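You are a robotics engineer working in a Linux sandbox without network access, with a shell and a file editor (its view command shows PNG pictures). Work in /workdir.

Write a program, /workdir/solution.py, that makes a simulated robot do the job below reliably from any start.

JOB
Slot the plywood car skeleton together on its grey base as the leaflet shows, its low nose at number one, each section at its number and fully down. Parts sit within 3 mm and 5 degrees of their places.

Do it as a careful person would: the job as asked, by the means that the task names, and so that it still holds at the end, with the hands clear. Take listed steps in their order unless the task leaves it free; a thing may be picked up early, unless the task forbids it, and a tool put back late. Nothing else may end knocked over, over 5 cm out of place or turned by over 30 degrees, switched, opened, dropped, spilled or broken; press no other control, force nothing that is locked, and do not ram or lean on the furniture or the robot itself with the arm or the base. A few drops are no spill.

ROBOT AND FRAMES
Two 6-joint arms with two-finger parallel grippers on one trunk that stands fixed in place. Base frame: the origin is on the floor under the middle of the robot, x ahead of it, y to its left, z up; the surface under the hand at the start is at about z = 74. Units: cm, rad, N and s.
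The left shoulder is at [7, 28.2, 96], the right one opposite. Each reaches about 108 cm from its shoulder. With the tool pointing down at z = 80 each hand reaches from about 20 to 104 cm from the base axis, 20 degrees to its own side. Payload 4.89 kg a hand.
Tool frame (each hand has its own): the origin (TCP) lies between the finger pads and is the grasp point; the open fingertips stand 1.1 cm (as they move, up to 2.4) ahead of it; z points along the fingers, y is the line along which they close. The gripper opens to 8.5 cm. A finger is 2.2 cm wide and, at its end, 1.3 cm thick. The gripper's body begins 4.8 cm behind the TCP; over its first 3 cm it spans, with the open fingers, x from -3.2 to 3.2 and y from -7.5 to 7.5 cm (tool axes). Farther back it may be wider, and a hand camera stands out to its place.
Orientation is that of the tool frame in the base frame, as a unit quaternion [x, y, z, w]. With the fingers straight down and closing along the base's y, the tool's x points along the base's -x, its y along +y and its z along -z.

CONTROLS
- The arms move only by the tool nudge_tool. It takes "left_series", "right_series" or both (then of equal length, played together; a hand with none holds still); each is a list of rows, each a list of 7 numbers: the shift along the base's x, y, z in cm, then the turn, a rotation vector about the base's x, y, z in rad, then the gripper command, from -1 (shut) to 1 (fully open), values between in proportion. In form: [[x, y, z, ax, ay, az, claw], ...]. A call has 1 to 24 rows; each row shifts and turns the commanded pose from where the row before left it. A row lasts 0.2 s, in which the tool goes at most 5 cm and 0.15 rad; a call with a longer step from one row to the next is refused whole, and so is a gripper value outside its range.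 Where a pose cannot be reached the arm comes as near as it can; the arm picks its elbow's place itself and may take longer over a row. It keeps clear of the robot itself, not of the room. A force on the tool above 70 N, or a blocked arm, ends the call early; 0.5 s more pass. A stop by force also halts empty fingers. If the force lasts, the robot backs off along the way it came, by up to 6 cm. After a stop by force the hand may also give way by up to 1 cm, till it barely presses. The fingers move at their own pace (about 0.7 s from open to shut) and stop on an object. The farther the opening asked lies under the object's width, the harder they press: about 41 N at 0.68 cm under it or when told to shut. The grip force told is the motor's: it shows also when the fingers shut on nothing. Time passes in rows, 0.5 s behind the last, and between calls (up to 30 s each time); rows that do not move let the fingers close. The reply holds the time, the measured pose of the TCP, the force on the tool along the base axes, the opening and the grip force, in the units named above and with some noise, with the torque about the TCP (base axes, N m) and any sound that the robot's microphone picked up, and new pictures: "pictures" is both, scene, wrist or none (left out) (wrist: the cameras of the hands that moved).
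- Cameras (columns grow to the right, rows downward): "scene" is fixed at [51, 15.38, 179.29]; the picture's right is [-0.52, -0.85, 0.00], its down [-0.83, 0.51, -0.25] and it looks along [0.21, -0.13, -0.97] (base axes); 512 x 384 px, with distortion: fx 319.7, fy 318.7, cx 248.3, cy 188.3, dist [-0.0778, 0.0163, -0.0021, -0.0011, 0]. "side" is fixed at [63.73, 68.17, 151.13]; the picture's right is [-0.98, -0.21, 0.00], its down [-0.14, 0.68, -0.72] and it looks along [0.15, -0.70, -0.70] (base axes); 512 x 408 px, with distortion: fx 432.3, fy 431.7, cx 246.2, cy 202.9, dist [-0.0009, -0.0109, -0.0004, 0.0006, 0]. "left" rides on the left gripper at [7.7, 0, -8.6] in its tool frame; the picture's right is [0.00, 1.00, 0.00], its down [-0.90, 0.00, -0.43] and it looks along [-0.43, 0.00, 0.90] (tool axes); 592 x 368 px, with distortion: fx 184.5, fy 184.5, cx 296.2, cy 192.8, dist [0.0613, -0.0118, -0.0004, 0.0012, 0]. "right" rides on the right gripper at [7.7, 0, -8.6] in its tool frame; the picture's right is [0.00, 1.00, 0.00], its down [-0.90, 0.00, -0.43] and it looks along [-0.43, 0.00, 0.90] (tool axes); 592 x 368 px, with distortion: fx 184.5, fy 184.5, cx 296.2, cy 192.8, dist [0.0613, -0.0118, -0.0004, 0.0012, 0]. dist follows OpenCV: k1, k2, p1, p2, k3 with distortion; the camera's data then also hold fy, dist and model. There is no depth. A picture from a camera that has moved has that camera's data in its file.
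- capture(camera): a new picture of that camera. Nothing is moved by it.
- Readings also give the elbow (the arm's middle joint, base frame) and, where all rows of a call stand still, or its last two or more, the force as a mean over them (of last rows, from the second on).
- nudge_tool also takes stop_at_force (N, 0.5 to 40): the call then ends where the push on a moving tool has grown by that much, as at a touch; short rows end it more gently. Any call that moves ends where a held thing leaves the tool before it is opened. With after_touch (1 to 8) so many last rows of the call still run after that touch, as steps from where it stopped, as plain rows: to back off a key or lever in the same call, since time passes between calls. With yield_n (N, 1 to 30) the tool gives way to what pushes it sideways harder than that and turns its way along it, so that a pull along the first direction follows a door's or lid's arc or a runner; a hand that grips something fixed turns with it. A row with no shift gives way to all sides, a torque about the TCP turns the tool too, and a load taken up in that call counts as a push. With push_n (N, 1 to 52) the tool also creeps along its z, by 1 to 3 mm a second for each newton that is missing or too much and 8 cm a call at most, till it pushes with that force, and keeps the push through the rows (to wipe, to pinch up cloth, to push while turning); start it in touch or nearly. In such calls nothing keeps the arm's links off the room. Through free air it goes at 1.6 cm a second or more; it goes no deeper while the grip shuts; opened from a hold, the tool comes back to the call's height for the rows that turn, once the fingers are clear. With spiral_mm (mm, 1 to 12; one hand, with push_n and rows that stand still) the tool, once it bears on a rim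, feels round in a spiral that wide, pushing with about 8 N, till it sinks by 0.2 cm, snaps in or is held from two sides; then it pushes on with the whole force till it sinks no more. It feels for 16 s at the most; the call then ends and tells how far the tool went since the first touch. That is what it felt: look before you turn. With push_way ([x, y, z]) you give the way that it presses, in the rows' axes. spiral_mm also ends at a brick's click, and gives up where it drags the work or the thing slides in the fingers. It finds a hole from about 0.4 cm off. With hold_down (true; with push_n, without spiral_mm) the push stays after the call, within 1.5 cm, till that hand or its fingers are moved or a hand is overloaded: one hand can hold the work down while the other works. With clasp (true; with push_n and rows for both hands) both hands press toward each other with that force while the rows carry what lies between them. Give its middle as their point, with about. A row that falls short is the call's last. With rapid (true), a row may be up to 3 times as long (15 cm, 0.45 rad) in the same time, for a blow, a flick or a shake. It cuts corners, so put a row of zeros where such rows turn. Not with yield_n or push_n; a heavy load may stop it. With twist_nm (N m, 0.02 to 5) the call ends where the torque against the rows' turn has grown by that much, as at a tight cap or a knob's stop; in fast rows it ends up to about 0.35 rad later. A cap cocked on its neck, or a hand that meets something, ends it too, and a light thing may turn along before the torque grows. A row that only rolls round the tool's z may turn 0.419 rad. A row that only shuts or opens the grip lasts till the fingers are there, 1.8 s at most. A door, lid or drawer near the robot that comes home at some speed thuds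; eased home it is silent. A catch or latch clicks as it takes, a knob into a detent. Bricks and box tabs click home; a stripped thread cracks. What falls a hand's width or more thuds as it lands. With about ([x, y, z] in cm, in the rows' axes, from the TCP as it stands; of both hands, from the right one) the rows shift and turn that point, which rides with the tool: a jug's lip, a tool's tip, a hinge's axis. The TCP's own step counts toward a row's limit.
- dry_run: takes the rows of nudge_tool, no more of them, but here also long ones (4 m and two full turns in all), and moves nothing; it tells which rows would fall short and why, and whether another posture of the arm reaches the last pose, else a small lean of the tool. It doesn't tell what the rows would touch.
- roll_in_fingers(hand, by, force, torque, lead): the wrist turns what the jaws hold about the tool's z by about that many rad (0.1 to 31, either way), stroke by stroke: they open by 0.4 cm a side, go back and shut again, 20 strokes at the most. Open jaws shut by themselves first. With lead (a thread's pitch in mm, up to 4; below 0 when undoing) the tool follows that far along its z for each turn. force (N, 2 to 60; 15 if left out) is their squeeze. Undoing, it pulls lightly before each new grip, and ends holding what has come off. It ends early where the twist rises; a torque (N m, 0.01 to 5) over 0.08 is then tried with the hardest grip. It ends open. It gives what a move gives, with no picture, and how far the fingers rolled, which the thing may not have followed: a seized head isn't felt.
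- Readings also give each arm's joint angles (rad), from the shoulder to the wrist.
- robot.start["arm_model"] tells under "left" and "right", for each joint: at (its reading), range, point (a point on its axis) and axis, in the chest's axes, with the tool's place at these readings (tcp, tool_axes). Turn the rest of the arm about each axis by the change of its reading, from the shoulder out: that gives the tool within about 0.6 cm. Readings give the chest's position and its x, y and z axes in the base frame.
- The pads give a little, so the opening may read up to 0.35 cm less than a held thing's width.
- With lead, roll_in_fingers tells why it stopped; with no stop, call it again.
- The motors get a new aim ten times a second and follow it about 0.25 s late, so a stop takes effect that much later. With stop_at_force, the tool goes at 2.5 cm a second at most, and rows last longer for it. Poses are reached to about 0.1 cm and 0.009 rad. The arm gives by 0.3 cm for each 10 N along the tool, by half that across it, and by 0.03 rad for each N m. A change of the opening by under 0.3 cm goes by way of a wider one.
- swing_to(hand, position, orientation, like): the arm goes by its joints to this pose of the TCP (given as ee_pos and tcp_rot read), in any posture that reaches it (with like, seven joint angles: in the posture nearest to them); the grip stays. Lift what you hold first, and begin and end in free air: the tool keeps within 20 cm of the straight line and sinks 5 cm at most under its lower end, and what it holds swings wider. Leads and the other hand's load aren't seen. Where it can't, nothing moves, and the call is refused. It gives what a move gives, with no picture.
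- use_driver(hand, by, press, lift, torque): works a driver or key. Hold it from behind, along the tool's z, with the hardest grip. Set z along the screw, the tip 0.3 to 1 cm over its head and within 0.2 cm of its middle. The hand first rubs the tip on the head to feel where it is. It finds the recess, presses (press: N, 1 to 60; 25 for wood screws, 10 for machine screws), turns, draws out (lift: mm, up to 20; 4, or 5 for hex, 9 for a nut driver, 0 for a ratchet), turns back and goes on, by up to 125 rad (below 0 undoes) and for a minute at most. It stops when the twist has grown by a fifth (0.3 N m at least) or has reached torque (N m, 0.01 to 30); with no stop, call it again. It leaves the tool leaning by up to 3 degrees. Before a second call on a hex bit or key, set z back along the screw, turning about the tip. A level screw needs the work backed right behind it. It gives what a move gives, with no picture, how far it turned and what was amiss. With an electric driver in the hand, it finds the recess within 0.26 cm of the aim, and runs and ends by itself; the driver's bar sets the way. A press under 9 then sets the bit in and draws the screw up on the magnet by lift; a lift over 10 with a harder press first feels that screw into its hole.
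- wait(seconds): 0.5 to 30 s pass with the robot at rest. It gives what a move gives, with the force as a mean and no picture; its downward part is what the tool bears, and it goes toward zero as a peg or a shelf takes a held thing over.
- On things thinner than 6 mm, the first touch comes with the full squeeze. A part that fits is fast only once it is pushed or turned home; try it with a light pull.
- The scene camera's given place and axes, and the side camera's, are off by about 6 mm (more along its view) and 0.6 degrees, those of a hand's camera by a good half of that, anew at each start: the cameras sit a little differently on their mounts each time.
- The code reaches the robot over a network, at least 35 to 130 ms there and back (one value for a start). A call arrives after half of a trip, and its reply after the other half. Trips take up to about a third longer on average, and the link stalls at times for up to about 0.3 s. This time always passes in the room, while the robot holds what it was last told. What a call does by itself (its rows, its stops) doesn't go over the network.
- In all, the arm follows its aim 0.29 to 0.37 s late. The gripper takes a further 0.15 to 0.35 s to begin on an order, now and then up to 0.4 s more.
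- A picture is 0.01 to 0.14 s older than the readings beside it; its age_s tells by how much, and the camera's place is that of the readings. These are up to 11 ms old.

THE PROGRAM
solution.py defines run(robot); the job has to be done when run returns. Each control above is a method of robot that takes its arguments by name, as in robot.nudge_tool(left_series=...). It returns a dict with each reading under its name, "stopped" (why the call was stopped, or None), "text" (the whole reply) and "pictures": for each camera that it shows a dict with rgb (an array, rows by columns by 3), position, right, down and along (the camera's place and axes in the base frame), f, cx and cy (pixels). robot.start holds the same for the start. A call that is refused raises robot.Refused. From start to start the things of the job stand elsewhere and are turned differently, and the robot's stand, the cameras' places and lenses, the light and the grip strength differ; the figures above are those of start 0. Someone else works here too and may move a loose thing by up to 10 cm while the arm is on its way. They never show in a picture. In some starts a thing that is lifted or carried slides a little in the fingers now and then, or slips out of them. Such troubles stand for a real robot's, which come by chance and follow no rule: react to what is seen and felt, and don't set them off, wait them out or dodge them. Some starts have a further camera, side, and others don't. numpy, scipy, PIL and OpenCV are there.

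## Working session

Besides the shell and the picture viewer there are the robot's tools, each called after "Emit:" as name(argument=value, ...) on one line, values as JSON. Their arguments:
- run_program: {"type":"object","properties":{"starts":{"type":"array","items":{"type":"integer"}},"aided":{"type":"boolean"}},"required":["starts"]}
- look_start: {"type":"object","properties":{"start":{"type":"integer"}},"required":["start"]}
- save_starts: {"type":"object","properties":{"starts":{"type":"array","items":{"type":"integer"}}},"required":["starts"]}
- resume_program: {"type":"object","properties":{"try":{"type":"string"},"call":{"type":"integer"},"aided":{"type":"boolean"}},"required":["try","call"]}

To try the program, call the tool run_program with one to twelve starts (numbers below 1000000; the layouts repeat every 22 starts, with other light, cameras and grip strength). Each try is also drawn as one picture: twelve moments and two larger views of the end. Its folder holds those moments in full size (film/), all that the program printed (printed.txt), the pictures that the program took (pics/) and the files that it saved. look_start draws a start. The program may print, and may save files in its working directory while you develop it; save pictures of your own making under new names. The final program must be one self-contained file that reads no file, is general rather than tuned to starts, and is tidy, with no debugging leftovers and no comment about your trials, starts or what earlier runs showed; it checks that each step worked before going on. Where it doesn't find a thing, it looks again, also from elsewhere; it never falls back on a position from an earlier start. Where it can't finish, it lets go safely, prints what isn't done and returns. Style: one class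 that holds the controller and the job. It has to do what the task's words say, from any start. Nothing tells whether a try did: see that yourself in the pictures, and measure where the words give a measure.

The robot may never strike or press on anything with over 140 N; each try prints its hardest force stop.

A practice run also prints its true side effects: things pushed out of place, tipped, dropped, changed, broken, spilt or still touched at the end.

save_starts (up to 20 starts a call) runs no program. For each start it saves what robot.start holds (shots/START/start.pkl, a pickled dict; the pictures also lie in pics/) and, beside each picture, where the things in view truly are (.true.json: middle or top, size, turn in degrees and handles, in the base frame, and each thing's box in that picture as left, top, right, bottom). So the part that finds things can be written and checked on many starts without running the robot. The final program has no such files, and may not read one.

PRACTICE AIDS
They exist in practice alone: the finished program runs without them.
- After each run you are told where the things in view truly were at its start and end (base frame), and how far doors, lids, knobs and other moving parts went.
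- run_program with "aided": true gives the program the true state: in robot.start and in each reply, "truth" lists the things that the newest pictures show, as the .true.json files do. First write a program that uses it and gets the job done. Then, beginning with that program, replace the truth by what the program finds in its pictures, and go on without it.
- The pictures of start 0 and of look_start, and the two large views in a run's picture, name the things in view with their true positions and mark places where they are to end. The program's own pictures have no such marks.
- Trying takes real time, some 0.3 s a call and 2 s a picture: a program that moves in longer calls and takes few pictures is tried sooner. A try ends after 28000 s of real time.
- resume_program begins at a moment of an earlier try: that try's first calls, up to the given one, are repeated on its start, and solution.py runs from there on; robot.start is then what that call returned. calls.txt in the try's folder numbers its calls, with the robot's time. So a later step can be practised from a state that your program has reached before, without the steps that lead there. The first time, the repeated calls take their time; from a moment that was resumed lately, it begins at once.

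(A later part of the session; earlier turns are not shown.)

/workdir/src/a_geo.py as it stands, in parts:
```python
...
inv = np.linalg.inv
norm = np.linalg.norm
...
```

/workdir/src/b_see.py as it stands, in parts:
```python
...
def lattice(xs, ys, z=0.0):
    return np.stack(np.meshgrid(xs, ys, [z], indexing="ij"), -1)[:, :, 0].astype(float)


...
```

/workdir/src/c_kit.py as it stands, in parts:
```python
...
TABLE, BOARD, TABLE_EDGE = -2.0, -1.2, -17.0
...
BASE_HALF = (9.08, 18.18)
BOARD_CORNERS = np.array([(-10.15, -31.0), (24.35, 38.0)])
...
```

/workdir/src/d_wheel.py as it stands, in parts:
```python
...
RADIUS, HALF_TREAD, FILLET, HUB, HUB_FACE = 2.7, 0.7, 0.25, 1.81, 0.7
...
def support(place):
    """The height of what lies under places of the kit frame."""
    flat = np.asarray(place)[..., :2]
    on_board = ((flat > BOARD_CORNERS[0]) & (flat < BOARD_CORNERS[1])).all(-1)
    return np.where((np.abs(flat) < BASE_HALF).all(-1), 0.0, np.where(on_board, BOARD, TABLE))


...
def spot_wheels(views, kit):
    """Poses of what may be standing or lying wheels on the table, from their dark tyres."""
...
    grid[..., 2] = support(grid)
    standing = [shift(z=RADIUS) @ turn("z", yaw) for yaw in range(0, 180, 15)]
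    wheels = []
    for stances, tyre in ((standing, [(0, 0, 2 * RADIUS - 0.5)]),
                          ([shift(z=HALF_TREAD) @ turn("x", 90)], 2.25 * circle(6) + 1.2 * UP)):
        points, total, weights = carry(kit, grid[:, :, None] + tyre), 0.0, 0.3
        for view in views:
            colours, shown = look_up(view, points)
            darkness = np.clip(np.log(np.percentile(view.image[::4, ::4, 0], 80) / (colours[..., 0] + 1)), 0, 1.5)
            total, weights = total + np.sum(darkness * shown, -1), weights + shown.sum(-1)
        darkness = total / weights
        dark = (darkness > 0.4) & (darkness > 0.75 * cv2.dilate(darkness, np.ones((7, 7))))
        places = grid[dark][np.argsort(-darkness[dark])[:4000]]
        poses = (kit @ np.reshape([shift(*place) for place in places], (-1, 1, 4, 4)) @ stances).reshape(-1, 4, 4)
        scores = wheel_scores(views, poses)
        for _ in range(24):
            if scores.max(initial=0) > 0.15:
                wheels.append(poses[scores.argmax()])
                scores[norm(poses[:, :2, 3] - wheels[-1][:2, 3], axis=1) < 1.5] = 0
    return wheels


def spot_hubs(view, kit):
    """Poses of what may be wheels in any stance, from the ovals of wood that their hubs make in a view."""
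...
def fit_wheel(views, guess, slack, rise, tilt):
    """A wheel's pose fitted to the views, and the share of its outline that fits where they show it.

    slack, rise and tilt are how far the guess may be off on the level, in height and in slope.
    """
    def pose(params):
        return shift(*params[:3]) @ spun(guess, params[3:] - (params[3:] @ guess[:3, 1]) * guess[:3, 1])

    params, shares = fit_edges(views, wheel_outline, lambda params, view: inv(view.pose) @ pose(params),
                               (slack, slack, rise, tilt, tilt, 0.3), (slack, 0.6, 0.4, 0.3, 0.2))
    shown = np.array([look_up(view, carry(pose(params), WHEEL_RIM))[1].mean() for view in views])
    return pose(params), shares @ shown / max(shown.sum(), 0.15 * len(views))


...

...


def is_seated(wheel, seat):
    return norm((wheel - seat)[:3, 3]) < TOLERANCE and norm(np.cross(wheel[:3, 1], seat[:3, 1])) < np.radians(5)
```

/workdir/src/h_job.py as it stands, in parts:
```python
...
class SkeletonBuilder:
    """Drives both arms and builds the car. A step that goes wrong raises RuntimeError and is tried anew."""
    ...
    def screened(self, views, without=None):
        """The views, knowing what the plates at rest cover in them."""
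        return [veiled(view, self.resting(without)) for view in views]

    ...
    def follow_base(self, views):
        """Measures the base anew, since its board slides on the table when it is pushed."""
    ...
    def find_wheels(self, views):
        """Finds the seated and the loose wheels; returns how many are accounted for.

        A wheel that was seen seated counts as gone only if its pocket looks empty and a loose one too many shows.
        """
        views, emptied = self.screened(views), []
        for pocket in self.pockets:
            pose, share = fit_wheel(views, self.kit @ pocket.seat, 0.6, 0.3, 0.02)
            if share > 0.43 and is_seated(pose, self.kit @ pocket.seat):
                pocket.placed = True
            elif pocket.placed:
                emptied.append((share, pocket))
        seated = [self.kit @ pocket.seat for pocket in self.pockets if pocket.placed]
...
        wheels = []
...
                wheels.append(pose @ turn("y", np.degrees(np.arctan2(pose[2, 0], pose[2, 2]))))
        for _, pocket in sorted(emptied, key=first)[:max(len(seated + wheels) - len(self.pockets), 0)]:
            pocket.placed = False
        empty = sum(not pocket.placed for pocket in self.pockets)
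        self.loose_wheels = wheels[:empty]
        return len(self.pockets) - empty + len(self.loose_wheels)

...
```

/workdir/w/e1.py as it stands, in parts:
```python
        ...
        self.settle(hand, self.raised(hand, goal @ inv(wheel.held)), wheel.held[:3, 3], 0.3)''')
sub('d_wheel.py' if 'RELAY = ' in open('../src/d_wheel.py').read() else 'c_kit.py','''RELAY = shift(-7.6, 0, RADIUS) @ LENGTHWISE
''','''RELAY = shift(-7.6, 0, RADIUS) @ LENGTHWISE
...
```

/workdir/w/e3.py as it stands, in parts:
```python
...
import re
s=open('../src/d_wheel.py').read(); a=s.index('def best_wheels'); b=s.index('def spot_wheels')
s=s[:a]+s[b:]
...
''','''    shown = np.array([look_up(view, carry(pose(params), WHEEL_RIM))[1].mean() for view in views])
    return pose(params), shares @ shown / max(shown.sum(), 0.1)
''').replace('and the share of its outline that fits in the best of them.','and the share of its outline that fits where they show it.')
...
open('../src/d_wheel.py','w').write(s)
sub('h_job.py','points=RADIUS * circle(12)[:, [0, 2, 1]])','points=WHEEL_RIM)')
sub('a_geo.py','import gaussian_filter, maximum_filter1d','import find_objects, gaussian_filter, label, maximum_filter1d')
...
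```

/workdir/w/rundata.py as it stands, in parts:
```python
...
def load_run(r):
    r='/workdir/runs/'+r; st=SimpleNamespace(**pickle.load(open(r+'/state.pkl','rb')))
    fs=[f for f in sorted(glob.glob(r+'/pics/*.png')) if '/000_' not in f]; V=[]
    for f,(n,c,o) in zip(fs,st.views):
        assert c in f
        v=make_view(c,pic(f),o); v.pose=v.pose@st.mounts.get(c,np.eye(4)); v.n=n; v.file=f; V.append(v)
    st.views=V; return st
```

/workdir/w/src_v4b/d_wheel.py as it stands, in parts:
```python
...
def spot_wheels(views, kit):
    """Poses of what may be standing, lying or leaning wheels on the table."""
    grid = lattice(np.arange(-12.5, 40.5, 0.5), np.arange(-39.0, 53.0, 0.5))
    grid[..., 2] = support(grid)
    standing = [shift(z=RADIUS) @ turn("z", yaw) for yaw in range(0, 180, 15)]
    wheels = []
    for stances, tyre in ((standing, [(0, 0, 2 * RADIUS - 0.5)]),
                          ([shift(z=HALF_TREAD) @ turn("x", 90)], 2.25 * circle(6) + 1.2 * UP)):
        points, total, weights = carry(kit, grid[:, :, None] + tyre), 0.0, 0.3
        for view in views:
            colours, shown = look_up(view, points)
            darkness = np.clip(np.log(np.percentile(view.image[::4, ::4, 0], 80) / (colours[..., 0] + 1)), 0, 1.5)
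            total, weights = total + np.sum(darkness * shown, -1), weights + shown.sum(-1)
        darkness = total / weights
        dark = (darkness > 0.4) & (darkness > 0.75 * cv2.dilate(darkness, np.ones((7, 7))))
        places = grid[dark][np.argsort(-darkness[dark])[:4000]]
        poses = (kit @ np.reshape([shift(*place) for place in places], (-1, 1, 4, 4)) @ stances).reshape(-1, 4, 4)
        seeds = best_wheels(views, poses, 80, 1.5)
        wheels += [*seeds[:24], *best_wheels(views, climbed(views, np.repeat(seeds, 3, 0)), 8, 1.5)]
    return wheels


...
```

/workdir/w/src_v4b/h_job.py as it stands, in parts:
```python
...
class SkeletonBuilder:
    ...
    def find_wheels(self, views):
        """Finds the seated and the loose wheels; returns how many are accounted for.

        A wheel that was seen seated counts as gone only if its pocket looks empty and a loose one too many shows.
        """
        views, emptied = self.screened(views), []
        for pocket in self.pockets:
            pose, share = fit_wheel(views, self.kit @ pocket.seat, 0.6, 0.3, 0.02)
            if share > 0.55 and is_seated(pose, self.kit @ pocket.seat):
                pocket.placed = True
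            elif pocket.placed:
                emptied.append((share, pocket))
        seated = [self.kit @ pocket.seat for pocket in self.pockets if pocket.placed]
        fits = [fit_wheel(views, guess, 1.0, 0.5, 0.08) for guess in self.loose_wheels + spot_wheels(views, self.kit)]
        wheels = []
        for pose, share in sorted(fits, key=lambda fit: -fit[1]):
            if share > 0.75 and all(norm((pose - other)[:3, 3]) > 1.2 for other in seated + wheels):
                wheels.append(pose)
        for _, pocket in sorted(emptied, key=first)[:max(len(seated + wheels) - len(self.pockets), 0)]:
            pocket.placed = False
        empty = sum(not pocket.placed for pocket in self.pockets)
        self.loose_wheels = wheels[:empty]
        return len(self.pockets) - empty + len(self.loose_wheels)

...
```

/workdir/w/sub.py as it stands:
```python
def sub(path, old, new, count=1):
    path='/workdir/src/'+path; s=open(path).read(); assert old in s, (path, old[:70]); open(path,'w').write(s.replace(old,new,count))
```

```bash
cd /workdir/w; cat > e4.py <<'E'
from sub import sub
sub('d_wheel.py','max(shown.sum(), 0.1)','max(shown.sum(), 0.15 * len(views))')
sub('d_wheel.py','''def is_seated(''','''def could_rest(wheel):
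    """Whether a wheel at this pose in the kit frame is over the table, and neither sunk in it nor afloat."""
    slope = abs(wheel[2, 1])
    gap = wheel[2, 3] - RADIUS * np.sqrt(abs(1 - slope ** 2)) - HALF_TREAD * slope - support(wheel[:3, 3])
    return -0.5 - 1.2 * slope < gap < 2.8 and (np.clip(wheel[:2, 3], *WORKSPACE) == wheel[:2, 3]).all()


def is_seated(''')
sub('c_kit.py','''BASE_HALF =''','''WORKSPACE = np.array([(-15.0, -42.0), (41.0, 53.0)])
BASE_HALF =''')
sub('d_wheel.py','grid = lattice(np.arange(-12.5, 40.5, 0.5), np.arange(-39.0, 53.0, 0.5))','grid = lattice(*(np.arange(low, high, 0.5) for low, high in WORKSPACE.T))')
H='h_job.py'
sub(H,'if share > 0.55 and is_seated(pose','if share > 0.43 and is_seated(pose')
sub(H,'''        fits = [fit_wheel(views, guess, 1.0, 0.5, 0.08) for guess in self.loose_wheels + spot_wheels(views, self.kit)]
        wheels = []
        for pose, share in sorted(fits, key=lambda fit: -fit[1]):
            if share > 0.75 and all(norm((pose - other)[:3, 3]) > 1.2 for other in seated + wheels):
''','''        guesses = self.loose_wheels + spot_wheels(views, self.kit) + [hub for view in views for hub in spot_hubs(view, self.kit)]
        wheels = []
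        for pose, share in sorted((fit_wheel(views, guess, 1.0, 0.5, 0.08) for guess in guesses), key=lambda fit: -fit[1]):
            fresh = all(norm((pose - other)[:3, 3]) > 1.2 for other in seated + wheels)
            if share > 0.52 and fresh and could_rest(inv(self.kit) @ pose):
''')
E
python3 e4.py; cat > t_w12.py <<'E'
from t_w7 import *
import re
def survey(r):
    st=load_run(r); b=SkeletonBuilder.__new__(SkeletonBuilder)
    b.kit=st.kit;b.profiles=st.plates[:2];b.sections=st.plates[2:];b.pockets=st.pockets;b.loose_wheels=[]
    V=[v for v in st.views if v.camera!='scene'][:16]
    for p in st.plates: p.resting=False
    for p in st.pockets: p.placed=False
    b.follow_base(V)
    for p in st.plates: p.pose=b.kit@p.home; p.resting=True
    return b,V
for r in sys.argv[1:]:
    b,V=survey(r); t=time.time(); n=b.find_wheels(V); t=time.time()-t
    print(r,n,f'{t:.0f}s',[(round(float(fit_wheel(b.screened(V),w,.3,.3,.02)[1]),2),*w[:3,3].round().astype(int).tolist()) for w in b.loose_wheels],flush=True)
E
timeout 570 python3 t_w12.py $(cd ../runs; ls -d 025_*) > o1.txt & timeout 570 python3 t_w12.py $(cd ../runs; ls -d 027_* 026_start{1,3,4,5,17} ) > o2.txt; wait; cat o1.txt o2.txt | sed 's/_start/_/' | cut -c1-250
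```

```text
025_49 4 17s [(0.91, 88, -29, 78), (0.87, 84, -36, 77), (0.84, 95, -27, 78), (0.78, 64, -35, 77)]
025_50 4 20s [(0.95, 75, -30, 75), (0.92, 64, -18, 78), (0.86, 88, -19, 77), (0.84, 94, -22, 77)]
025_51 4 15s [(0.94, 102, -29, 77), (0.89, 70, -31, 78), (0.81, 68, -39, 77), (0.6, 79, -40, 77)]
025_52 3 14s [(0.92, 102, -25, 75), (0.96, 79, -34, 78), (0.82, 60, -33, 77)]
025_53 4 19s [(0.98, 98, -17, 77), (0.89, 78, -23, 78), (0.88, 63, -23, 78), (0.83, 81, -36, 77)]
025_54 4 14s [(0.94, 84, -16, 78), (0.91, 92, -20, 78), (0.88, 102, -19, 77), (0.83, 72, -23, 78)]
025_55 3 11s [(0.88, 67, -31, 78), (0.85, 94, -34, 78), (0.76, 79, -36, 78)]
025_56 4 21s [(0.95, 71, -35, 77), (0.92, 94, -29, 78), (0.92, 92, -36, 77), (0.83, 82, -15, 78)]
025_57 4 19s [(0.99, 93, -35, 77), (0.89, 69, -21, 78), (0.88, 80, -28, 78), (0.76, 84, -35, 77)]
025_58 4 17s [(0.89, 103, -32, 77), (0.92, 70, -43, 77), (0.83, 60, -13, 77), (0.78, 103, -22, 77)]
025_59 4 20s [(0.99, 98, -45, 77), (0.96, 72, -45, 77), (0.9, 63, -46, 77), (0.8, 82, -38, 78)]
025_60 4 25s [(0.89, 69, -22, 78), (0.88, 76, -22, 77), (0.84, 88, -35, 77), (0.83, 67, -29, 77)]
026_1 4 23s [(0.97, 100, -33, 78), (0.94, 95, -41, 77), (0.91, 80, -41, 77), (0.9, 80, -27, 78)]
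026_17 4 20s [(0.99, 72, -41, 77), (0.96, 95, -39, 77), (0.96, 98, -29, 77), (0.9, 89, -41, 77)]
026_3 3 16s [(0.93, 78, -32, 78), (0.92, 94, -33, 78), (0.87, 64, -45, 77)]
026_4 4 21s [(0.93, 73, -12, 78), (0.91, 74, -25, 77), (0.89, 95, -19, 78), (0.81, 89, -17, 78)]
026_5 4 19s [(0.97, 84, -36, 77), (0.95, 88, -29, 78), (0.88, 95, -27, 78), (0.8, 64, -35, 77)]
027_0 4 22s [(0.98, 91, -35, 77), (0.94, 76, -36, 75), (0.93, 94, -26, 77), (0.88, 66, -23, 78)]
027_10 4 17s [(0.92, 84, -16, 78), (0.89, 102, -19, 77), (0.86, 92, -21, 78), (0.8, 72, -23, 78)]
027_11 3 19s [(0.94, 94, -34, 78), (0.93, 67, -31, 78), (0.94, 79, -36, 78)]
027_12 4 28s [(0.98, 71, -35, 77), (0.93, 94, -29, 78), (0.94, 92, -36, 77), (0.81, 82, -15, 78)]
027_13 4 23s [(0.9, 69, -21, 78), (0.9, 93, -35, 77), (0.86, 80, -29, 78), (0.72, 84, -35, 77)]
027_14 4 18s [(0.91, 70, -43, 77), (0.89, 103, -32, 77), (0.87, 60, -13, 77), (0.83, 103, -22, 77)]
027_19 4 17s [(0.95, 101, -28, 77), (0.93, 83, -34, 77), (0.88, 64, -35, 77), (0.86, 73, -29, 78)]
027_2 4 20s [(0.95, 68, -36, 77), (0.93, 86, -35, 77), (0.92, 94, -24, 78), (0.82, 62, -36, 77)]
027_6 4 20s [(0.97, 75, -30, 75), (0.9, 88, -19, 78), (0.87, 64, -18, 78), (0.87, 94, -22, 78)]
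027_7 4 16s [(0.96, 102, -29, 77), (0.95, 70, -31, 78), (0.92, 68, -39, 77), (0.79, 79, -40, 77)]
027_8 3 16s [(0.97, 102, -25, 75), (0.97, 79, -34, 78), (0.75, 60, -32, 77)]
027_9 4 15s [(0.95, 98, -17, 77), (0.87, 78, -23, 78), (0.86, 63, -23, 78), (0.84, 81, -36, 77)]
```

```bash
cd /workdir && ls && cat mk.sh mkdrop.sh && wc -l src/*.py
```

```text
__pycache__
mk.sh
mkdrop.sh
pics
runs
shots
solution.py
src
start0
w
#!/bin/sh
# mk.sh [final]
cd /workdir
if [ "$1" = final ]; then cat src/[a-y]_*.py > solution.py; else cat src/[a-z]_*.py > solution.py; fi
python3 -m py_compile solution.py && wc -l solution.py
#!/bin/sh
# mkdrop.sh MODE SEED
cd /workdir; ./mk.sh; printf "\n_MODE='$1'; _SEED=$2\n" >> solution.py; cat src/zz_drops.txt >> solution.py; python3 -m py_compile solution.py
   173 src/a_geo.py
   231 src/b_see.py
    79 src/c_kit.py
    51 src/collect.py
   136 src/d_wheel.py
   206 src/e_plate.py
   120 src/f_lost.py
   246 src/g_plan.py
   597 src/h_job.py
    97 src/z_dev.py
  1936 total
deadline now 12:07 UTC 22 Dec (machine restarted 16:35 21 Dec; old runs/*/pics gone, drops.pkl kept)
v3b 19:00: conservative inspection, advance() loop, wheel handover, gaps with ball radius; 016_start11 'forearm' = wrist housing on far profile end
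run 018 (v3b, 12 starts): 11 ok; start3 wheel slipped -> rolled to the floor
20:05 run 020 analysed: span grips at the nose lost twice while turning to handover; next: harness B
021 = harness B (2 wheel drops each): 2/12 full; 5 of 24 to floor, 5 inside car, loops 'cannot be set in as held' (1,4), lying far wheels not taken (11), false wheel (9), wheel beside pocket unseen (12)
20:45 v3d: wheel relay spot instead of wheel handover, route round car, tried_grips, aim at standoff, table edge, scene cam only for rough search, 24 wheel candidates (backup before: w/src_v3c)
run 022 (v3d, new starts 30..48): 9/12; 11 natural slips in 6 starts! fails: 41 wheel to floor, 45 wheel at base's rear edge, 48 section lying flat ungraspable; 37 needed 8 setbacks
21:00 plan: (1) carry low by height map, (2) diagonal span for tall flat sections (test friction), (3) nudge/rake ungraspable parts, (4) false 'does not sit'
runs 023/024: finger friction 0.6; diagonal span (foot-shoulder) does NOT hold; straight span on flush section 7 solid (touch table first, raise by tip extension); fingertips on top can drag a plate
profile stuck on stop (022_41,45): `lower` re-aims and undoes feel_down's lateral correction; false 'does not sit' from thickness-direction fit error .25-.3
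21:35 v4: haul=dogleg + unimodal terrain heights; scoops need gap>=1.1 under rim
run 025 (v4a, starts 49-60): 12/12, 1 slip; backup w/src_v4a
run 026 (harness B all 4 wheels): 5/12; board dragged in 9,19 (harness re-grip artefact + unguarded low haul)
```

```bash
cd /workdir && cat src/a_geo.py src/b_see.py src/c_kit.py
```

```text
"""Slots the plywood car skeleton together on its grey base.

Poses are 4 x 4 matrices, lengths are in cm. The kit frame has its origin in the
middle of the grey plate's top, x away from the numbers, y toward number one.
A plate's frame is at the middle of its foot, x along it, y through it, z up.
A wheel's frame is at its centre, y along its axle.
"""
from functools import lru_cache
from itertools import product
from operator import itemgetter
from types import SimpleNamespace

import cv2
import numpy as np
from scipy.ndimage import find_objects, gaussian_filter, label, maximum_filter1d
from scipy.spatial.distance import cdist
from scipy.spatial.transform import Rotation

inv = np.linalg.inv
norm = np.linalg.norm
first = itemgetter(0)


# ------------------------------------------------------------------ geometry

def shift(x=0.0, y=0.0, z=0.0):
    pose = np.eye(4)
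    pose[:3, 3] = x, y, z
    return pose


def twist(rotvec):
    pose = np.eye(4)
    pose[:3, :3] = cv2.Rodrigues(np.asarray(rotvec, float))[0]
    return pose


def turn(axis, degrees):
    return twist(np.radians(degrees) * np.eye(3)["xyz".index(axis)])


def frame_at(origin, *axes):
    pose = shift(*origin)
    pose[:3, :3] = Rotation.from_matrix(np.transpose(axes)).as_matrix()
    return pose


def rotvec(pose):
    return Rotation.from_matrix(pose[:3, :3]).as_rotvec()


def carry(pose, points):
    """The points of a frame, in the frame that the pose is given in."""
    return np.asarray(points, float) @ pose[:3, :3].T + pose[:3, 3]


def unit(vectors):
    return vectors / np.maximum(norm(vectors, axis=-1, keepdims=True), 1e-9)


def spun(pose, vector):
    """The pose turned about its own origin by a rotation vector in base axes."""
    result = twist(vector) @ pose
    result[:3, 3] = pose[:3, 3]
    return result


def altered(record, **changes):
    return SimpleNamespace(**{**vars(record), **changes})


DOWN = turn("y", 180)
UP = np.array([0.0, 0.0, 1.0])
HANDS = ("left", "right")
OTHER = {"left": "right", "right": "left"}
SIDE = {"left": 1, "right": -1}


# ---------------------------------------------------------------- the robot

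FULL_OPENING = 8.5
CAMERA_PLACE = np.array([7.7, 0.0, -8.6])
CAMERA_SLANT = 25.5
ARM_RADIUS = 7.0


def arm_geometry(model, chest):
    """The few lengths that decide what an arm reaches."""
    points, axes = np.array(model["point"]), np.array(model["axis"])
    across = axes[1]
    forward = (points[6] - points[5]) @ axes[5]
    wrist = points[5] + forward * axes[5]
    links = [points[3] - points[1], points[4] - points[3]]
    tool = np.array(model["tcp"]) - wrist
    return SimpleNamespace(
        shoulder=points[0] + chest, offset=(wrist - points[0]) @ across,
        length=sum(norm(link - (link @ across) * across) for link in links),
        wrist=abs(forward), tool=norm(tool), roll=model["range"][6][1],
        branch=np.sign(forward * np.cross(across, tool) @ axes[5]))


def posture(arm, pose):
    """How much reach is to spare at a pose (below 0: none), the last joint's turn, and the wrist's three joints."""
    ahead = pose[:3, 2]
    wrist = pose[:3, 3] - arm.tool * ahead - arm.shoulder
    radius = max(np.hypot(wrist[0], wrist[1]), 30.0)
    heading = np.arctan2(wrist[1], wrist[0]) - np.arcsin(arm.offset / radius)
    nx, ny = -np.sin(heading), np.cos(heading)
    link = arm.branch * np.array([ny * ahead[2], -nx * ahead[2], nx * ahead[1] - ny * ahead[0]])
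    bend = norm(link)
    link /= max(bend, 1e-9)
    roll = np.arctan2(link @ pose[:3, 1], -link @ pose[:3, 0])
    joints = wrist, wrist - arm.wrist * link, wrist - arm.wrist * link - arm.offset * np.array([nx, ny, 0.0])
    span = norm(joints[2])
    spare = min(arm.length - span, span - 25.0, 40 * (bend - 0.3), 40 * (arm.roll - 0.12 - abs(roll)))
    return spare, roll, joints


def split_turn(pose):
    """A tool pose as a lean (rotation vector) after a turn about the vertical."""
    axis = np.cross(-UP, pose[:3, 2])
    lean = unit(axis) * np.arctan2(norm(axis), -pose[2, 2])
    upright = twist(-lean) @ pose
    return lean, np.arctan2(-upright[1, 0], -upright[0, 0])


def between(arm, start, end, step=3.0, angle=0.1):
    """Poses along a straight line, turning the way round that the last joint allows."""
    (lean0, yaw0), (lean1, yaw1) = split_turn(start), split_turn(end)
    roll = posture(arm, start)[1] - posture(arm, end)[1]
    yaw = roll + (yaw1 - yaw0 - roll + np.pi) % (2 * np.pi) - np.pi
    way = end[:3, 3] - start[:3, 3]
    count = int(max(norm(way) / step, (abs(yaw) + norm(lean1 - lean0)) / angle)) + 1
    return [shift(*(start[:3, 3] + t * way)) @ twist(lean0 + t * (lean1 - lean0))
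            @ twist((yaw0 + t * yaw) * UP) @ DOWN for t in np.arange(1, count + 1) / count]


def steps_through(poses):
    """Steps (a shift and a turn each) that lead from pose to pose, each short enough for a row."""
    steps = []
    for start, end in zip(poses, poses[1:]):
        step = np.append(end[:3, 3] - start[:3, 3], rotvec(end @ inv(start)))
        count = int(max(norm(step[:3]) / 4.95, norm(step[3:]) / 0.148)) + 1
        steps += [step / count] * count
    return steps


def climb(arm, pose, start, end):
    """Poses over or under a pose that lead from one height to another, as straight as the arm's reach allows."""
    heights = np.linspace(end, start, int(abs(end - start) / 2.5) + 1, endpoint=False)[::-1]
    return [within_reach(arm, shift(z=height - pose[2, 3]) @ pose) for height in heights]


def dogleg(arm, start, held, goal, along):
    """Tool poses that take a load to its goal: it is turned and taken across a direction first, then along it."""
    def behind(pose):
        return along * (along @ ((start - pose) @ held)[:3, 3])

    end = goal @ inv(held)
    way = [shift(*behind(pose)) @ pose for pose in [start] + between(arm, start, end, 1.0, 0.05)]
    way += [shift(*left) @ end for left in np.linspace(behind(end), 0, int(norm(behind(end))) + 2)[1:]]
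    rolls, limit = np.unwrap([posture(arm, pose)[1] for pose in way]), arm.roll - 0.2
    return [spun(pose, excess * UP) for pose, excess in zip(way, rolls - np.clip(rolls, -limit, limit))][:-1] + [end]


def fingertips(opening):
    """How far the fingertips stand ahead of the TCP."""
    return np.sqrt(5.72 ** 2 - (opening / 2 - 0.55) ** 2) - 3.3


def tool_pose(camera, yaw, pitch):
    """The tool pose that puts the hand's camera at a place, the fingers raised by pitch."""
    return shift(*camera) @ turn("z", yaw) @ turn("y", -pitch) @ DOWN @ shift(*-CAMERA_PLACE)


def gripper_boxes(opening):
    """The hand as boxes in the tool frame, each as two opposite corners; the first ten are the fingers."""
    tip, pad = fingertips(opening), opening / 2
    knuckle = np.interp(opening, (2.0, 5.0), (-0.3, -2.2))
    finger = [((-1.1, pad, tip - 3.8), (1.1, pad + 0.7, tip)),
              ((-1.1, pad + 0.7, tip - 3.8), (1.1, pad + 1.3, tip - 0.6)),
              ((-1.5, pad + 0.7, -4.8), (1.5, pad + 3.65, knuckle)),
              ((-2.0, pad + 0.7, -4.8), (2.0, pad + 3.65, knuckle - 1.5)),
              ((-2.0, 5.7, -7.7), (2.0, 7.5, -3.6))]
    body = [((-2.0, -5.7, -7.7), (2.0, 5.7, -4.8)), ((-5.0, -1.5, -13.0), (-2.7, 1.5, -7.2)),
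            ((-4.2, -4.5, -17.0), (4.2, 4.5, -7.7)), ((5.4, -2.6, -12.0), (10.2, 2.6, -7.0)),
            ((-5.5, -5.5, -29.0), (5.5, 5.5, -17.0))]
    return np.concatenate([finger, np.multiply(finger, (1, -1, 1)), body])


@lru_cache
def gripper_points(opening):
    """Points that outline the hand, and the extra room that each should have."""
    points, room = [], []
    for index, box in enumerate(gripper_boxes(opening)):
        spacing, sides, extra = (0.45, 2, 0.0) if index < 10 else (1.6, 1, 0.5)
        grid = np.array(list(product(*(np.linspace(a, b, int(abs(b - a) / spacing) + 2) for a, b in box.T))))
        points.append(grid[np.isclose(grid[:, None], box).any(1).sum(1) >= sides])
        room += [extra] * len(points[-1])
    return np.concatenate(points), np.array(room)


def hand_cloud(pose, opening):
    """The hand at a pose as a cloud of balls: rows of a centre and a radius."""
    points, room = gripper_points(round(opening, 1))
    return np.c_[carry(pose, points), room]


def arm_cloud(arm, pose, opening):
    """The hand with its wrist and half of its forearm, as a cloud of balls."""
    outer, middle, inner = posture(arm, pose)[2]
    bulge = np.sqrt(max(arm.length ** 2 - inner @ inner, 0.0)) * unit(np.cross(np.cross(inner, UP), inner))
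    links = np.linspace([outer, middle, inner], [middle, inner, (3 * inner + bulge) / 4], 5).reshape(-1, 3)
    return np.r_[hand_cloud(pose, opening), np.c_[arm.shoulder + links, np.full(len(links), ARM_RADIUS)]]


def outline_cloud(thing, pose):
    return np.c_[carry(pose, thing.points), np.zeros(len(thing.points))]


def within_reach(arm, pose):
    """The pose, drawn toward the shoulder as far as the arm's reach demands."""
    inward = unit((arm.shoulder - pose[:3, 3]) * (1, 1, 0))
    drawn = (shift(*way * inward) @ pose for way in np.arange(0, 30, 0.1))
    return next((near for near in drawn if norm(posture(arm, near)[2][-1]) <= arm.length - 0.1), pose)


# ------------------------------------------------------------------ pictures

FAR = 1000.0


def make_view(camera, picture, opening=None):
    """A picture with its camera; for a hand's camera the fingers are masked out."""
    pose = frame_at(picture["position"], picture["right"], picture["down"], picture["along"])
    view = SimpleNamespace(
        camera=camera, pose=pose, image=picture["rgb"].astype(np.float32),
        focal=np.array([picture["f"], picture.get("fy", picture["f"])]),
        centre=np.array([picture["cx"], picture["cy"]]), dist=picture.get("dist", np.zeros(5)))
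    free = np.zeros(view.image.shape[:2], np.uint8)
    free[2:-2, 2:-2] = 1
    if opening is not None:
        lens = shift(*CAMERA_PLACE) @ turn("y", -CAMERA_SLANT) @ turn("z", 90)
        for box in gripper_boxes(opening)[:11]:
            corners = carry(inv(lens), list(product(*box.T)))
            cv2.fillConvexPoly(free, cv2.convexHull(pixels(view, corners).astype(np.int32)), 0)
        free = cv2.erode(free, np.ones((9, 9), np.uint8))
    view.free, view.depth = free.astype(np.float32), np.full(free.shape, FAR, np.float32)
    return view


def pixels(view, points):
    """Where points given in the camera's frame show in its picture."""
    flat = points[..., :2] / np.maximum(points[..., 2:], 0.45 * norm(points[..., :2], axis=-1, keepdims=True) + 1e-6)
    x, y = flat[..., 0], flat[..., 1]
    k1, k2, p1, p2, k3 = view.dist
    r2 = x * x + y * y
    gain = 1 + r2 * (k1 + r2 * (k2 + r2 * k3))
    bent = np.stack([x * gain + 2 * p1 * x * y + p2 * (r2 + 2 * x * x),
                     y * gain + 2 * p2 * x * y + p1 * (r2 + 2 * y * y)], -1)
    return bent * view.focal + view.centre


def pixel_rays(view):
    """For each pixel, the direction in which it looks, in base axes."""
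    places = (np.dstack(np.indices(view.free.shape)[::-1]) - view.centre) / view.focal
    flat = cv2.undistortPoints(places.reshape(-1, 1, 2), np.eye(3), np.array(view.dist, float))
    return unit(np.dstack([flat.reshape(places.shape), np.ones(view.free.shape)])) @ view.pose[:3, :3].T


def sample(image, places, border=cv2.BORDER_CONSTANT):
    """The image's values at pixel places, which may come in any shape."""
    flat = places.reshape(-1, 2).astype(np.float32)
    table = np.resize(flat, (len(flat) // 1024 + 1, 1024, 2))
    values = cv2.remap(image, table, None, cv2.INTER_LINEAR, borderMode=border)
    return values.reshape((-1,) + image.shape[2:])[:len(flat)].reshape(places.shape[:-1] + image.shape[2:])


def in_sight(view, places, ranges):
    """Whether nothing known covers what lies at these pixel places and ranges."""
    return (sample(view.free, places) > 0.9) & (sample(view.depth, places) > ranges - 0.6)


def look_up(view, points):
    """The colours that a view shows at places in the base frame, and whether it shows them."""
    local = carry(inv(view.pose), points)
    places = pixels(view, local)
    return sample(view.image, places), in_sight(view, places, norm(local, axis=-1))


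def depth_map(view, points, spread):
    """For each pixel, the range of the nearest of the points that show within a square around it."""
    local = carry(inv(view.pose), np.reshape(points, (-1, 3)))
    columns, rows = np.round(pixels(view, local)).astype(int).T + 1
    depth = np.full(np.add(view.free.shape, 2), FAR, np.float32)
    np.minimum.at(depth, (rows.clip(0, depth.shape[0] - 1), columns.clip(0, depth.shape[1] - 1)), norm(local, axis=1))
    return cv2.erode(depth[1:-1, 1:-1], np.ones((spread, spread)))


def veiled(view, plates):
    """The view with the plates standing in the way of what lies behind them."""
    faces = [carry(plate.pose, plate.face) for plate in plates] + [np.zeros((0, 3))]
    return altered(view, depth=depth_map(view, np.concatenate(faces), 5))


def lattice(xs, ys, z=0.0):
    return np.stack(np.meshgrid(xs, ys, [z], indexing="ij"), -1)[:, :, 0].astype(float)


def circle(count):
    angles = np.arange(count) * 2 * np.pi / count
    return np.stack([np.cos(angles), np.sin(angles), 0 * angles], -1)


def chroma(colours):
    return colours - np.mean(colours, axis=-1, keepdims=True)


def edge_points(points, along, outward, step=(0, 0, 0)):
    """Points of an outline with its direction, its outside and the colour step met going out.

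    A step of zero stands for any change of colour.
    """
    return np.stack(np.broadcast_arrays(points, along, outward, unit(np.asarray(step, float))), 1)


def find_edges(view, seen_as, edges, reach):
    """Looks across each point of an outline for the edge; seen_as is its frame in the camera's."""
    points, along, outward, step = edges.transpose(1, 0, 2)
    local = carry(seen_as, points)
    places = pixels(view, local)
    normals = unit(pixels(view, carry(seen_as, points + 0.01 * along)) - places)[:, ::-1] * (1, -1)
    outside = pixels(view, carry(seen_as, points + 0.01 * outward)) - places
    normals *= np.sign(np.sum(normals * outside, 1, keepdims=True))
    span = np.maximum(reach * view.focal[0] / np.maximum(local[:, 2:], 1.0), 1.5)
    offsets = np.arange(-np.ceil(span.max()) - 1, np.ceil(span.max()) + 1.1, 0.5)
    line = places[:, None] + normals[:, None] * offsets[:, None]
    rise = sample(view.image, line + normals[:, None]) - sample(view.image, line - normals[:, None])
    strength = np.where(step.any(1)[:, None], np.einsum("nsc,nc->ns", rise, step), norm(rise, axis=2))
    peak = (strength >= np.roll(strength, 1, 1)) & (strength >= np.roll(strength, -1, 1))
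    rank = peak * strength * (np.abs(offsets) <= span) * (1 - 0.4 * (offsets / span) ** 2)
    best, rows = np.clip(rank.argmax(1), 2, len(offsets) - 3), np.arange(len(points))
    before, top, after = (strength[rows, best + k] for k in (-2, 0, 2))
    offset = offsets[best] + np.clip(0.5 * (after - before) / np.maximum(2 * top - before - after, 1e-3), -0.5, 0.5)
    shown = (in_sight(view, line, norm(local, axis=1, keepdims=True)) | (np.abs(offsets) > span + 1)).all(1)
    light = np.clip(sample(view.image, places).mean(1) / 100, 0.4, 1.0)
    weight = shown * np.clip((rank[rows, best] / light - 4) / 16, 0, 1)
    return SimpleNamespace(points=points, places=places + normals * offset[:, None], normals=normals,
                           weight=weight, shown=shown, span=span[:, 0])


def fit_edges(views, outline, placing, spread, reaches):
    """Fits parameters so that an outline lies on the edges in the views.

    placing(params, view) is the outline's frame in that camera's, outline(eye) gives the
    edges seen from a place in that frame, spread is how far each parameter may be off.
    Returns the parameters and, for each view, the share of the shown outline that fits.
    """
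    params, spread = np.zeros(len(spread)), np.asarray(spread, float)
    for reach in reaches:
        frames = [placing(params, view) for view in views]
        found = [find_edges(view, frame, outline(inv(frame)[:3, 3]), reach) for view, frame in zip(views, frames)]

        def misses(values):
            return [np.sum((pixels(view, carry(placing(values, view), edge.points)) - edge.places) * edge.normals, 1)
                    for view, edge in zip(views, found)]

        weight = np.concatenate([edge.weight for edge in found])
        scale = np.concatenate([0.25 * edge.span for edge in found])
        miss = np.concatenate(misses(params))
        slopes = np.transpose([np.concatenate(misses(params + change)) - miss
                               for change in 0.01 * np.diag(spread)]) / 0.01
        change = np.zeros(len(spread))
        for loose in (4, 2, 1.5, 1, 1, 1):
            trust = weight / (1 + ((miss + slopes @ change) / (loose * scale)) ** 2) ** 2
            change = -np.linalg.solve((slopes.T * trust) @ slopes + np.eye(len(spread)),
                                      (slopes.T * trust) @ miss + params / spread)
        params = params + change * spread
    shares = [np.sum((edge.weight > 0.3) & (np.abs(miss) < 0.7)) / max(edge.shown.sum(), 0.3 * len(miss), 1)
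              for edge, miss in zip(found, misses(params))]
    return params, np.array(shares)


def mean_of_best(shares, count):
    return np.sort(shares)[-count:].mean()


def nudged(values):
    """The pose made of three shifts and a rotation vector."""
    return shift(*values[:3]) @ twist(values[3:6])


def fit_pose(views, outline, guess, spread, reaches, height=0.0):
    """The pose near a guess that fits an outline to the views, and the share of it that fits in each.

    spread is how far the guess may be off along and about its own axes, taken at a height over its origin.
    """
    free = np.eye(6)[np.flatnonzero(spread)]

    def pose(params):
        return guess @ shift(z=height) @ nudged(params @ free) @ shift(z=-height)

    params, shares = fit_edges(views, outline, lambda params, view: inv(view.pose) @ pose(params), free @ spread, reaches)
    return pose(params), shares


# ------------------------------------------------------------------- the kit

TOLERANCE = 0.28
BASE_TOP = 76.0
TABLE, BOARD, TABLE_EDGE = -2.0, -1.2, -17.0
WORKSPACE = np.array([(-15.0, -42.0), (41.0, 53.0)])
BASE_HALF = (9.08, 18.18)
BOARD_CORNERS = np.array([(-10.15, -31.0), (24.35, 38.0)])
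STATIONS = 12.6 - 4.2 * np.arange(7)
NUMBER_X, NUMBER_RADIUS = -7.89, 0.96
NUMBER_COLOURS = np.array([(235, 80, 75), (245, 160, 95), (245, 235, 100), (105, 190, 100),
                           (80, 120, 215), (160, 90, 180), (70, 70, 70)], float)
CAR_X, FORK_HEIGHT = 1.0, 2.6
POCKETS = [(CAR_X + x, y) for x in (6.4, -6.4) for y in (10.5, -10.5)]
WHEEL_HOLDERS = [(x, -26.0) for x in (-5.0, 3.0, 11.0, 19.0)]
PROFILE_HOLDERS = (15.1, 20.6)
SECTION_HOLDERS = [(-7.0 + 4.7 * k, 29.0) for k in range(7)]
LENGTHWISE = turn("z", 90)
GREY, WOOD = np.array([128.0, 128.0, 130.0]), np.array([215.0, 182.0, 135.0])


def base_outline(eye):
    """The rims of the coloured numbers, and the sides of the plate that stand out against the board."""
    rim = circle(16)
    edges = [edge_points((NUMBER_X, y, 0.03) + NUMBER_RADIUS * rim, np.cross(UP, rim), rim, chroma(GREY - colour))
             for y, colour in zip(STATIONS, NUMBER_COLOURS[:6])]
    for axis, sign in product((0, 1), (1, -1)):
        if sign * eye[axis] < BASE_HALF[axis]:
            out, along = sign * np.eye(3)[axis], np.eye(3)[1 - axis]
            steps = np.arange(-15.0, 15.1) if axis == 0 else np.r_[-6:-3.4:0.5, 0:2.1:0.5, 5.5:6.6:0.5]
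            points = BASE_HALF[axis] * out + steps[:, None] * along - 0.06 * UP
            edges.append(edge_points(points, along, out, chroma(WOOD - GREY)))
    return np.concatenate(edges)


def match_base(view, around, radius, yaws, grain):
    """The best match of the plate's drawing in a view seen from above: its score and frame."""
    def tints(colours):
        logs = np.log(colours + 20)
        return (chroma(logs) + 0.08 * logs).astype(np.float32)

    xs, ys = np.arange(-10, 11.5, grain), np.arange(-20.5, 20.6, grain)
    x, y, _ = lattice(xs, ys).transpose(2, 0, 1)
    drawing = np.where(((np.abs(x) < BASE_HALF[0]) & (np.abs(y) < BASE_HALF[1]))[..., None], GREY, WOOD)
    for station, colour in zip(STATIONS, NUMBER_COLOURS):
        drawing[np.hypot(x - NUMBER_X, y - station) < NUMBER_RADIUS] = colour
    area = lattice(np.arange(xs[0] - radius, xs[-1] + radius, grain), np.arange(ys[0] - radius, ys[-1] + radius, grain))
    matches = []
    for yaw in yaws:
        frame = around @ turn("z", yaw)
        colours, shown = look_up(view, carry(frame, area))
        picture = tints(np.where(shown[..., None], colours, (WOOD + GREY) / 2))
        scores = cv2.matchTemplate(picture, tints(drawing), cv2.TM_CCOEFF_NORMED)
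        i, j = np.unravel_index(scores.argmax(), scores.shape)
        matches.append((scores[i, j], frame @ shift(i * grain - radius, j * grain - radius)))
    return max(matches, key=first)


def calibrate(views, kit):
    """The base's frame and the true seat of each hand's camera on its mount, from their views of the base."""
    def frame(params):
        return kit @ shift(*params[:3]) @ twist(params[3] * UP)

    def mount(params, camera):
        return nudged(params[4 + 6 * HANDS.index(camera):])

    spread = [2.0, 2.0, 1.0, 0.1] + [0.4, 0.4, 0.7, 0.007, 0.007, 0.007] * len(HANDS)
    params, shares = fit_edges(
        views, base_outline, lambda params, view: inv(view.pose @ mount(params, view.camera)) @ frame(params),
        spread, (2.5, 1.8, 1.2, 0.8, 0.5, 0.3, 0.2, 0.2))
    return frame(params), {camera: mount(params, camera) for camera in HANDS}, shares


def fit_base(views, guess):
    """The base's frame after it has slid a little, and whether the views bear that out."""
    kit, shares = fit_pose(views, base_outline, guess, (1.0, 1.0, 0, 0, 0, 0.03), (1.2, 0.8, 0.5, 0.3, 0.2, 0.2))
    return kit, mean_of_best(shares, 2) > 0.62
```

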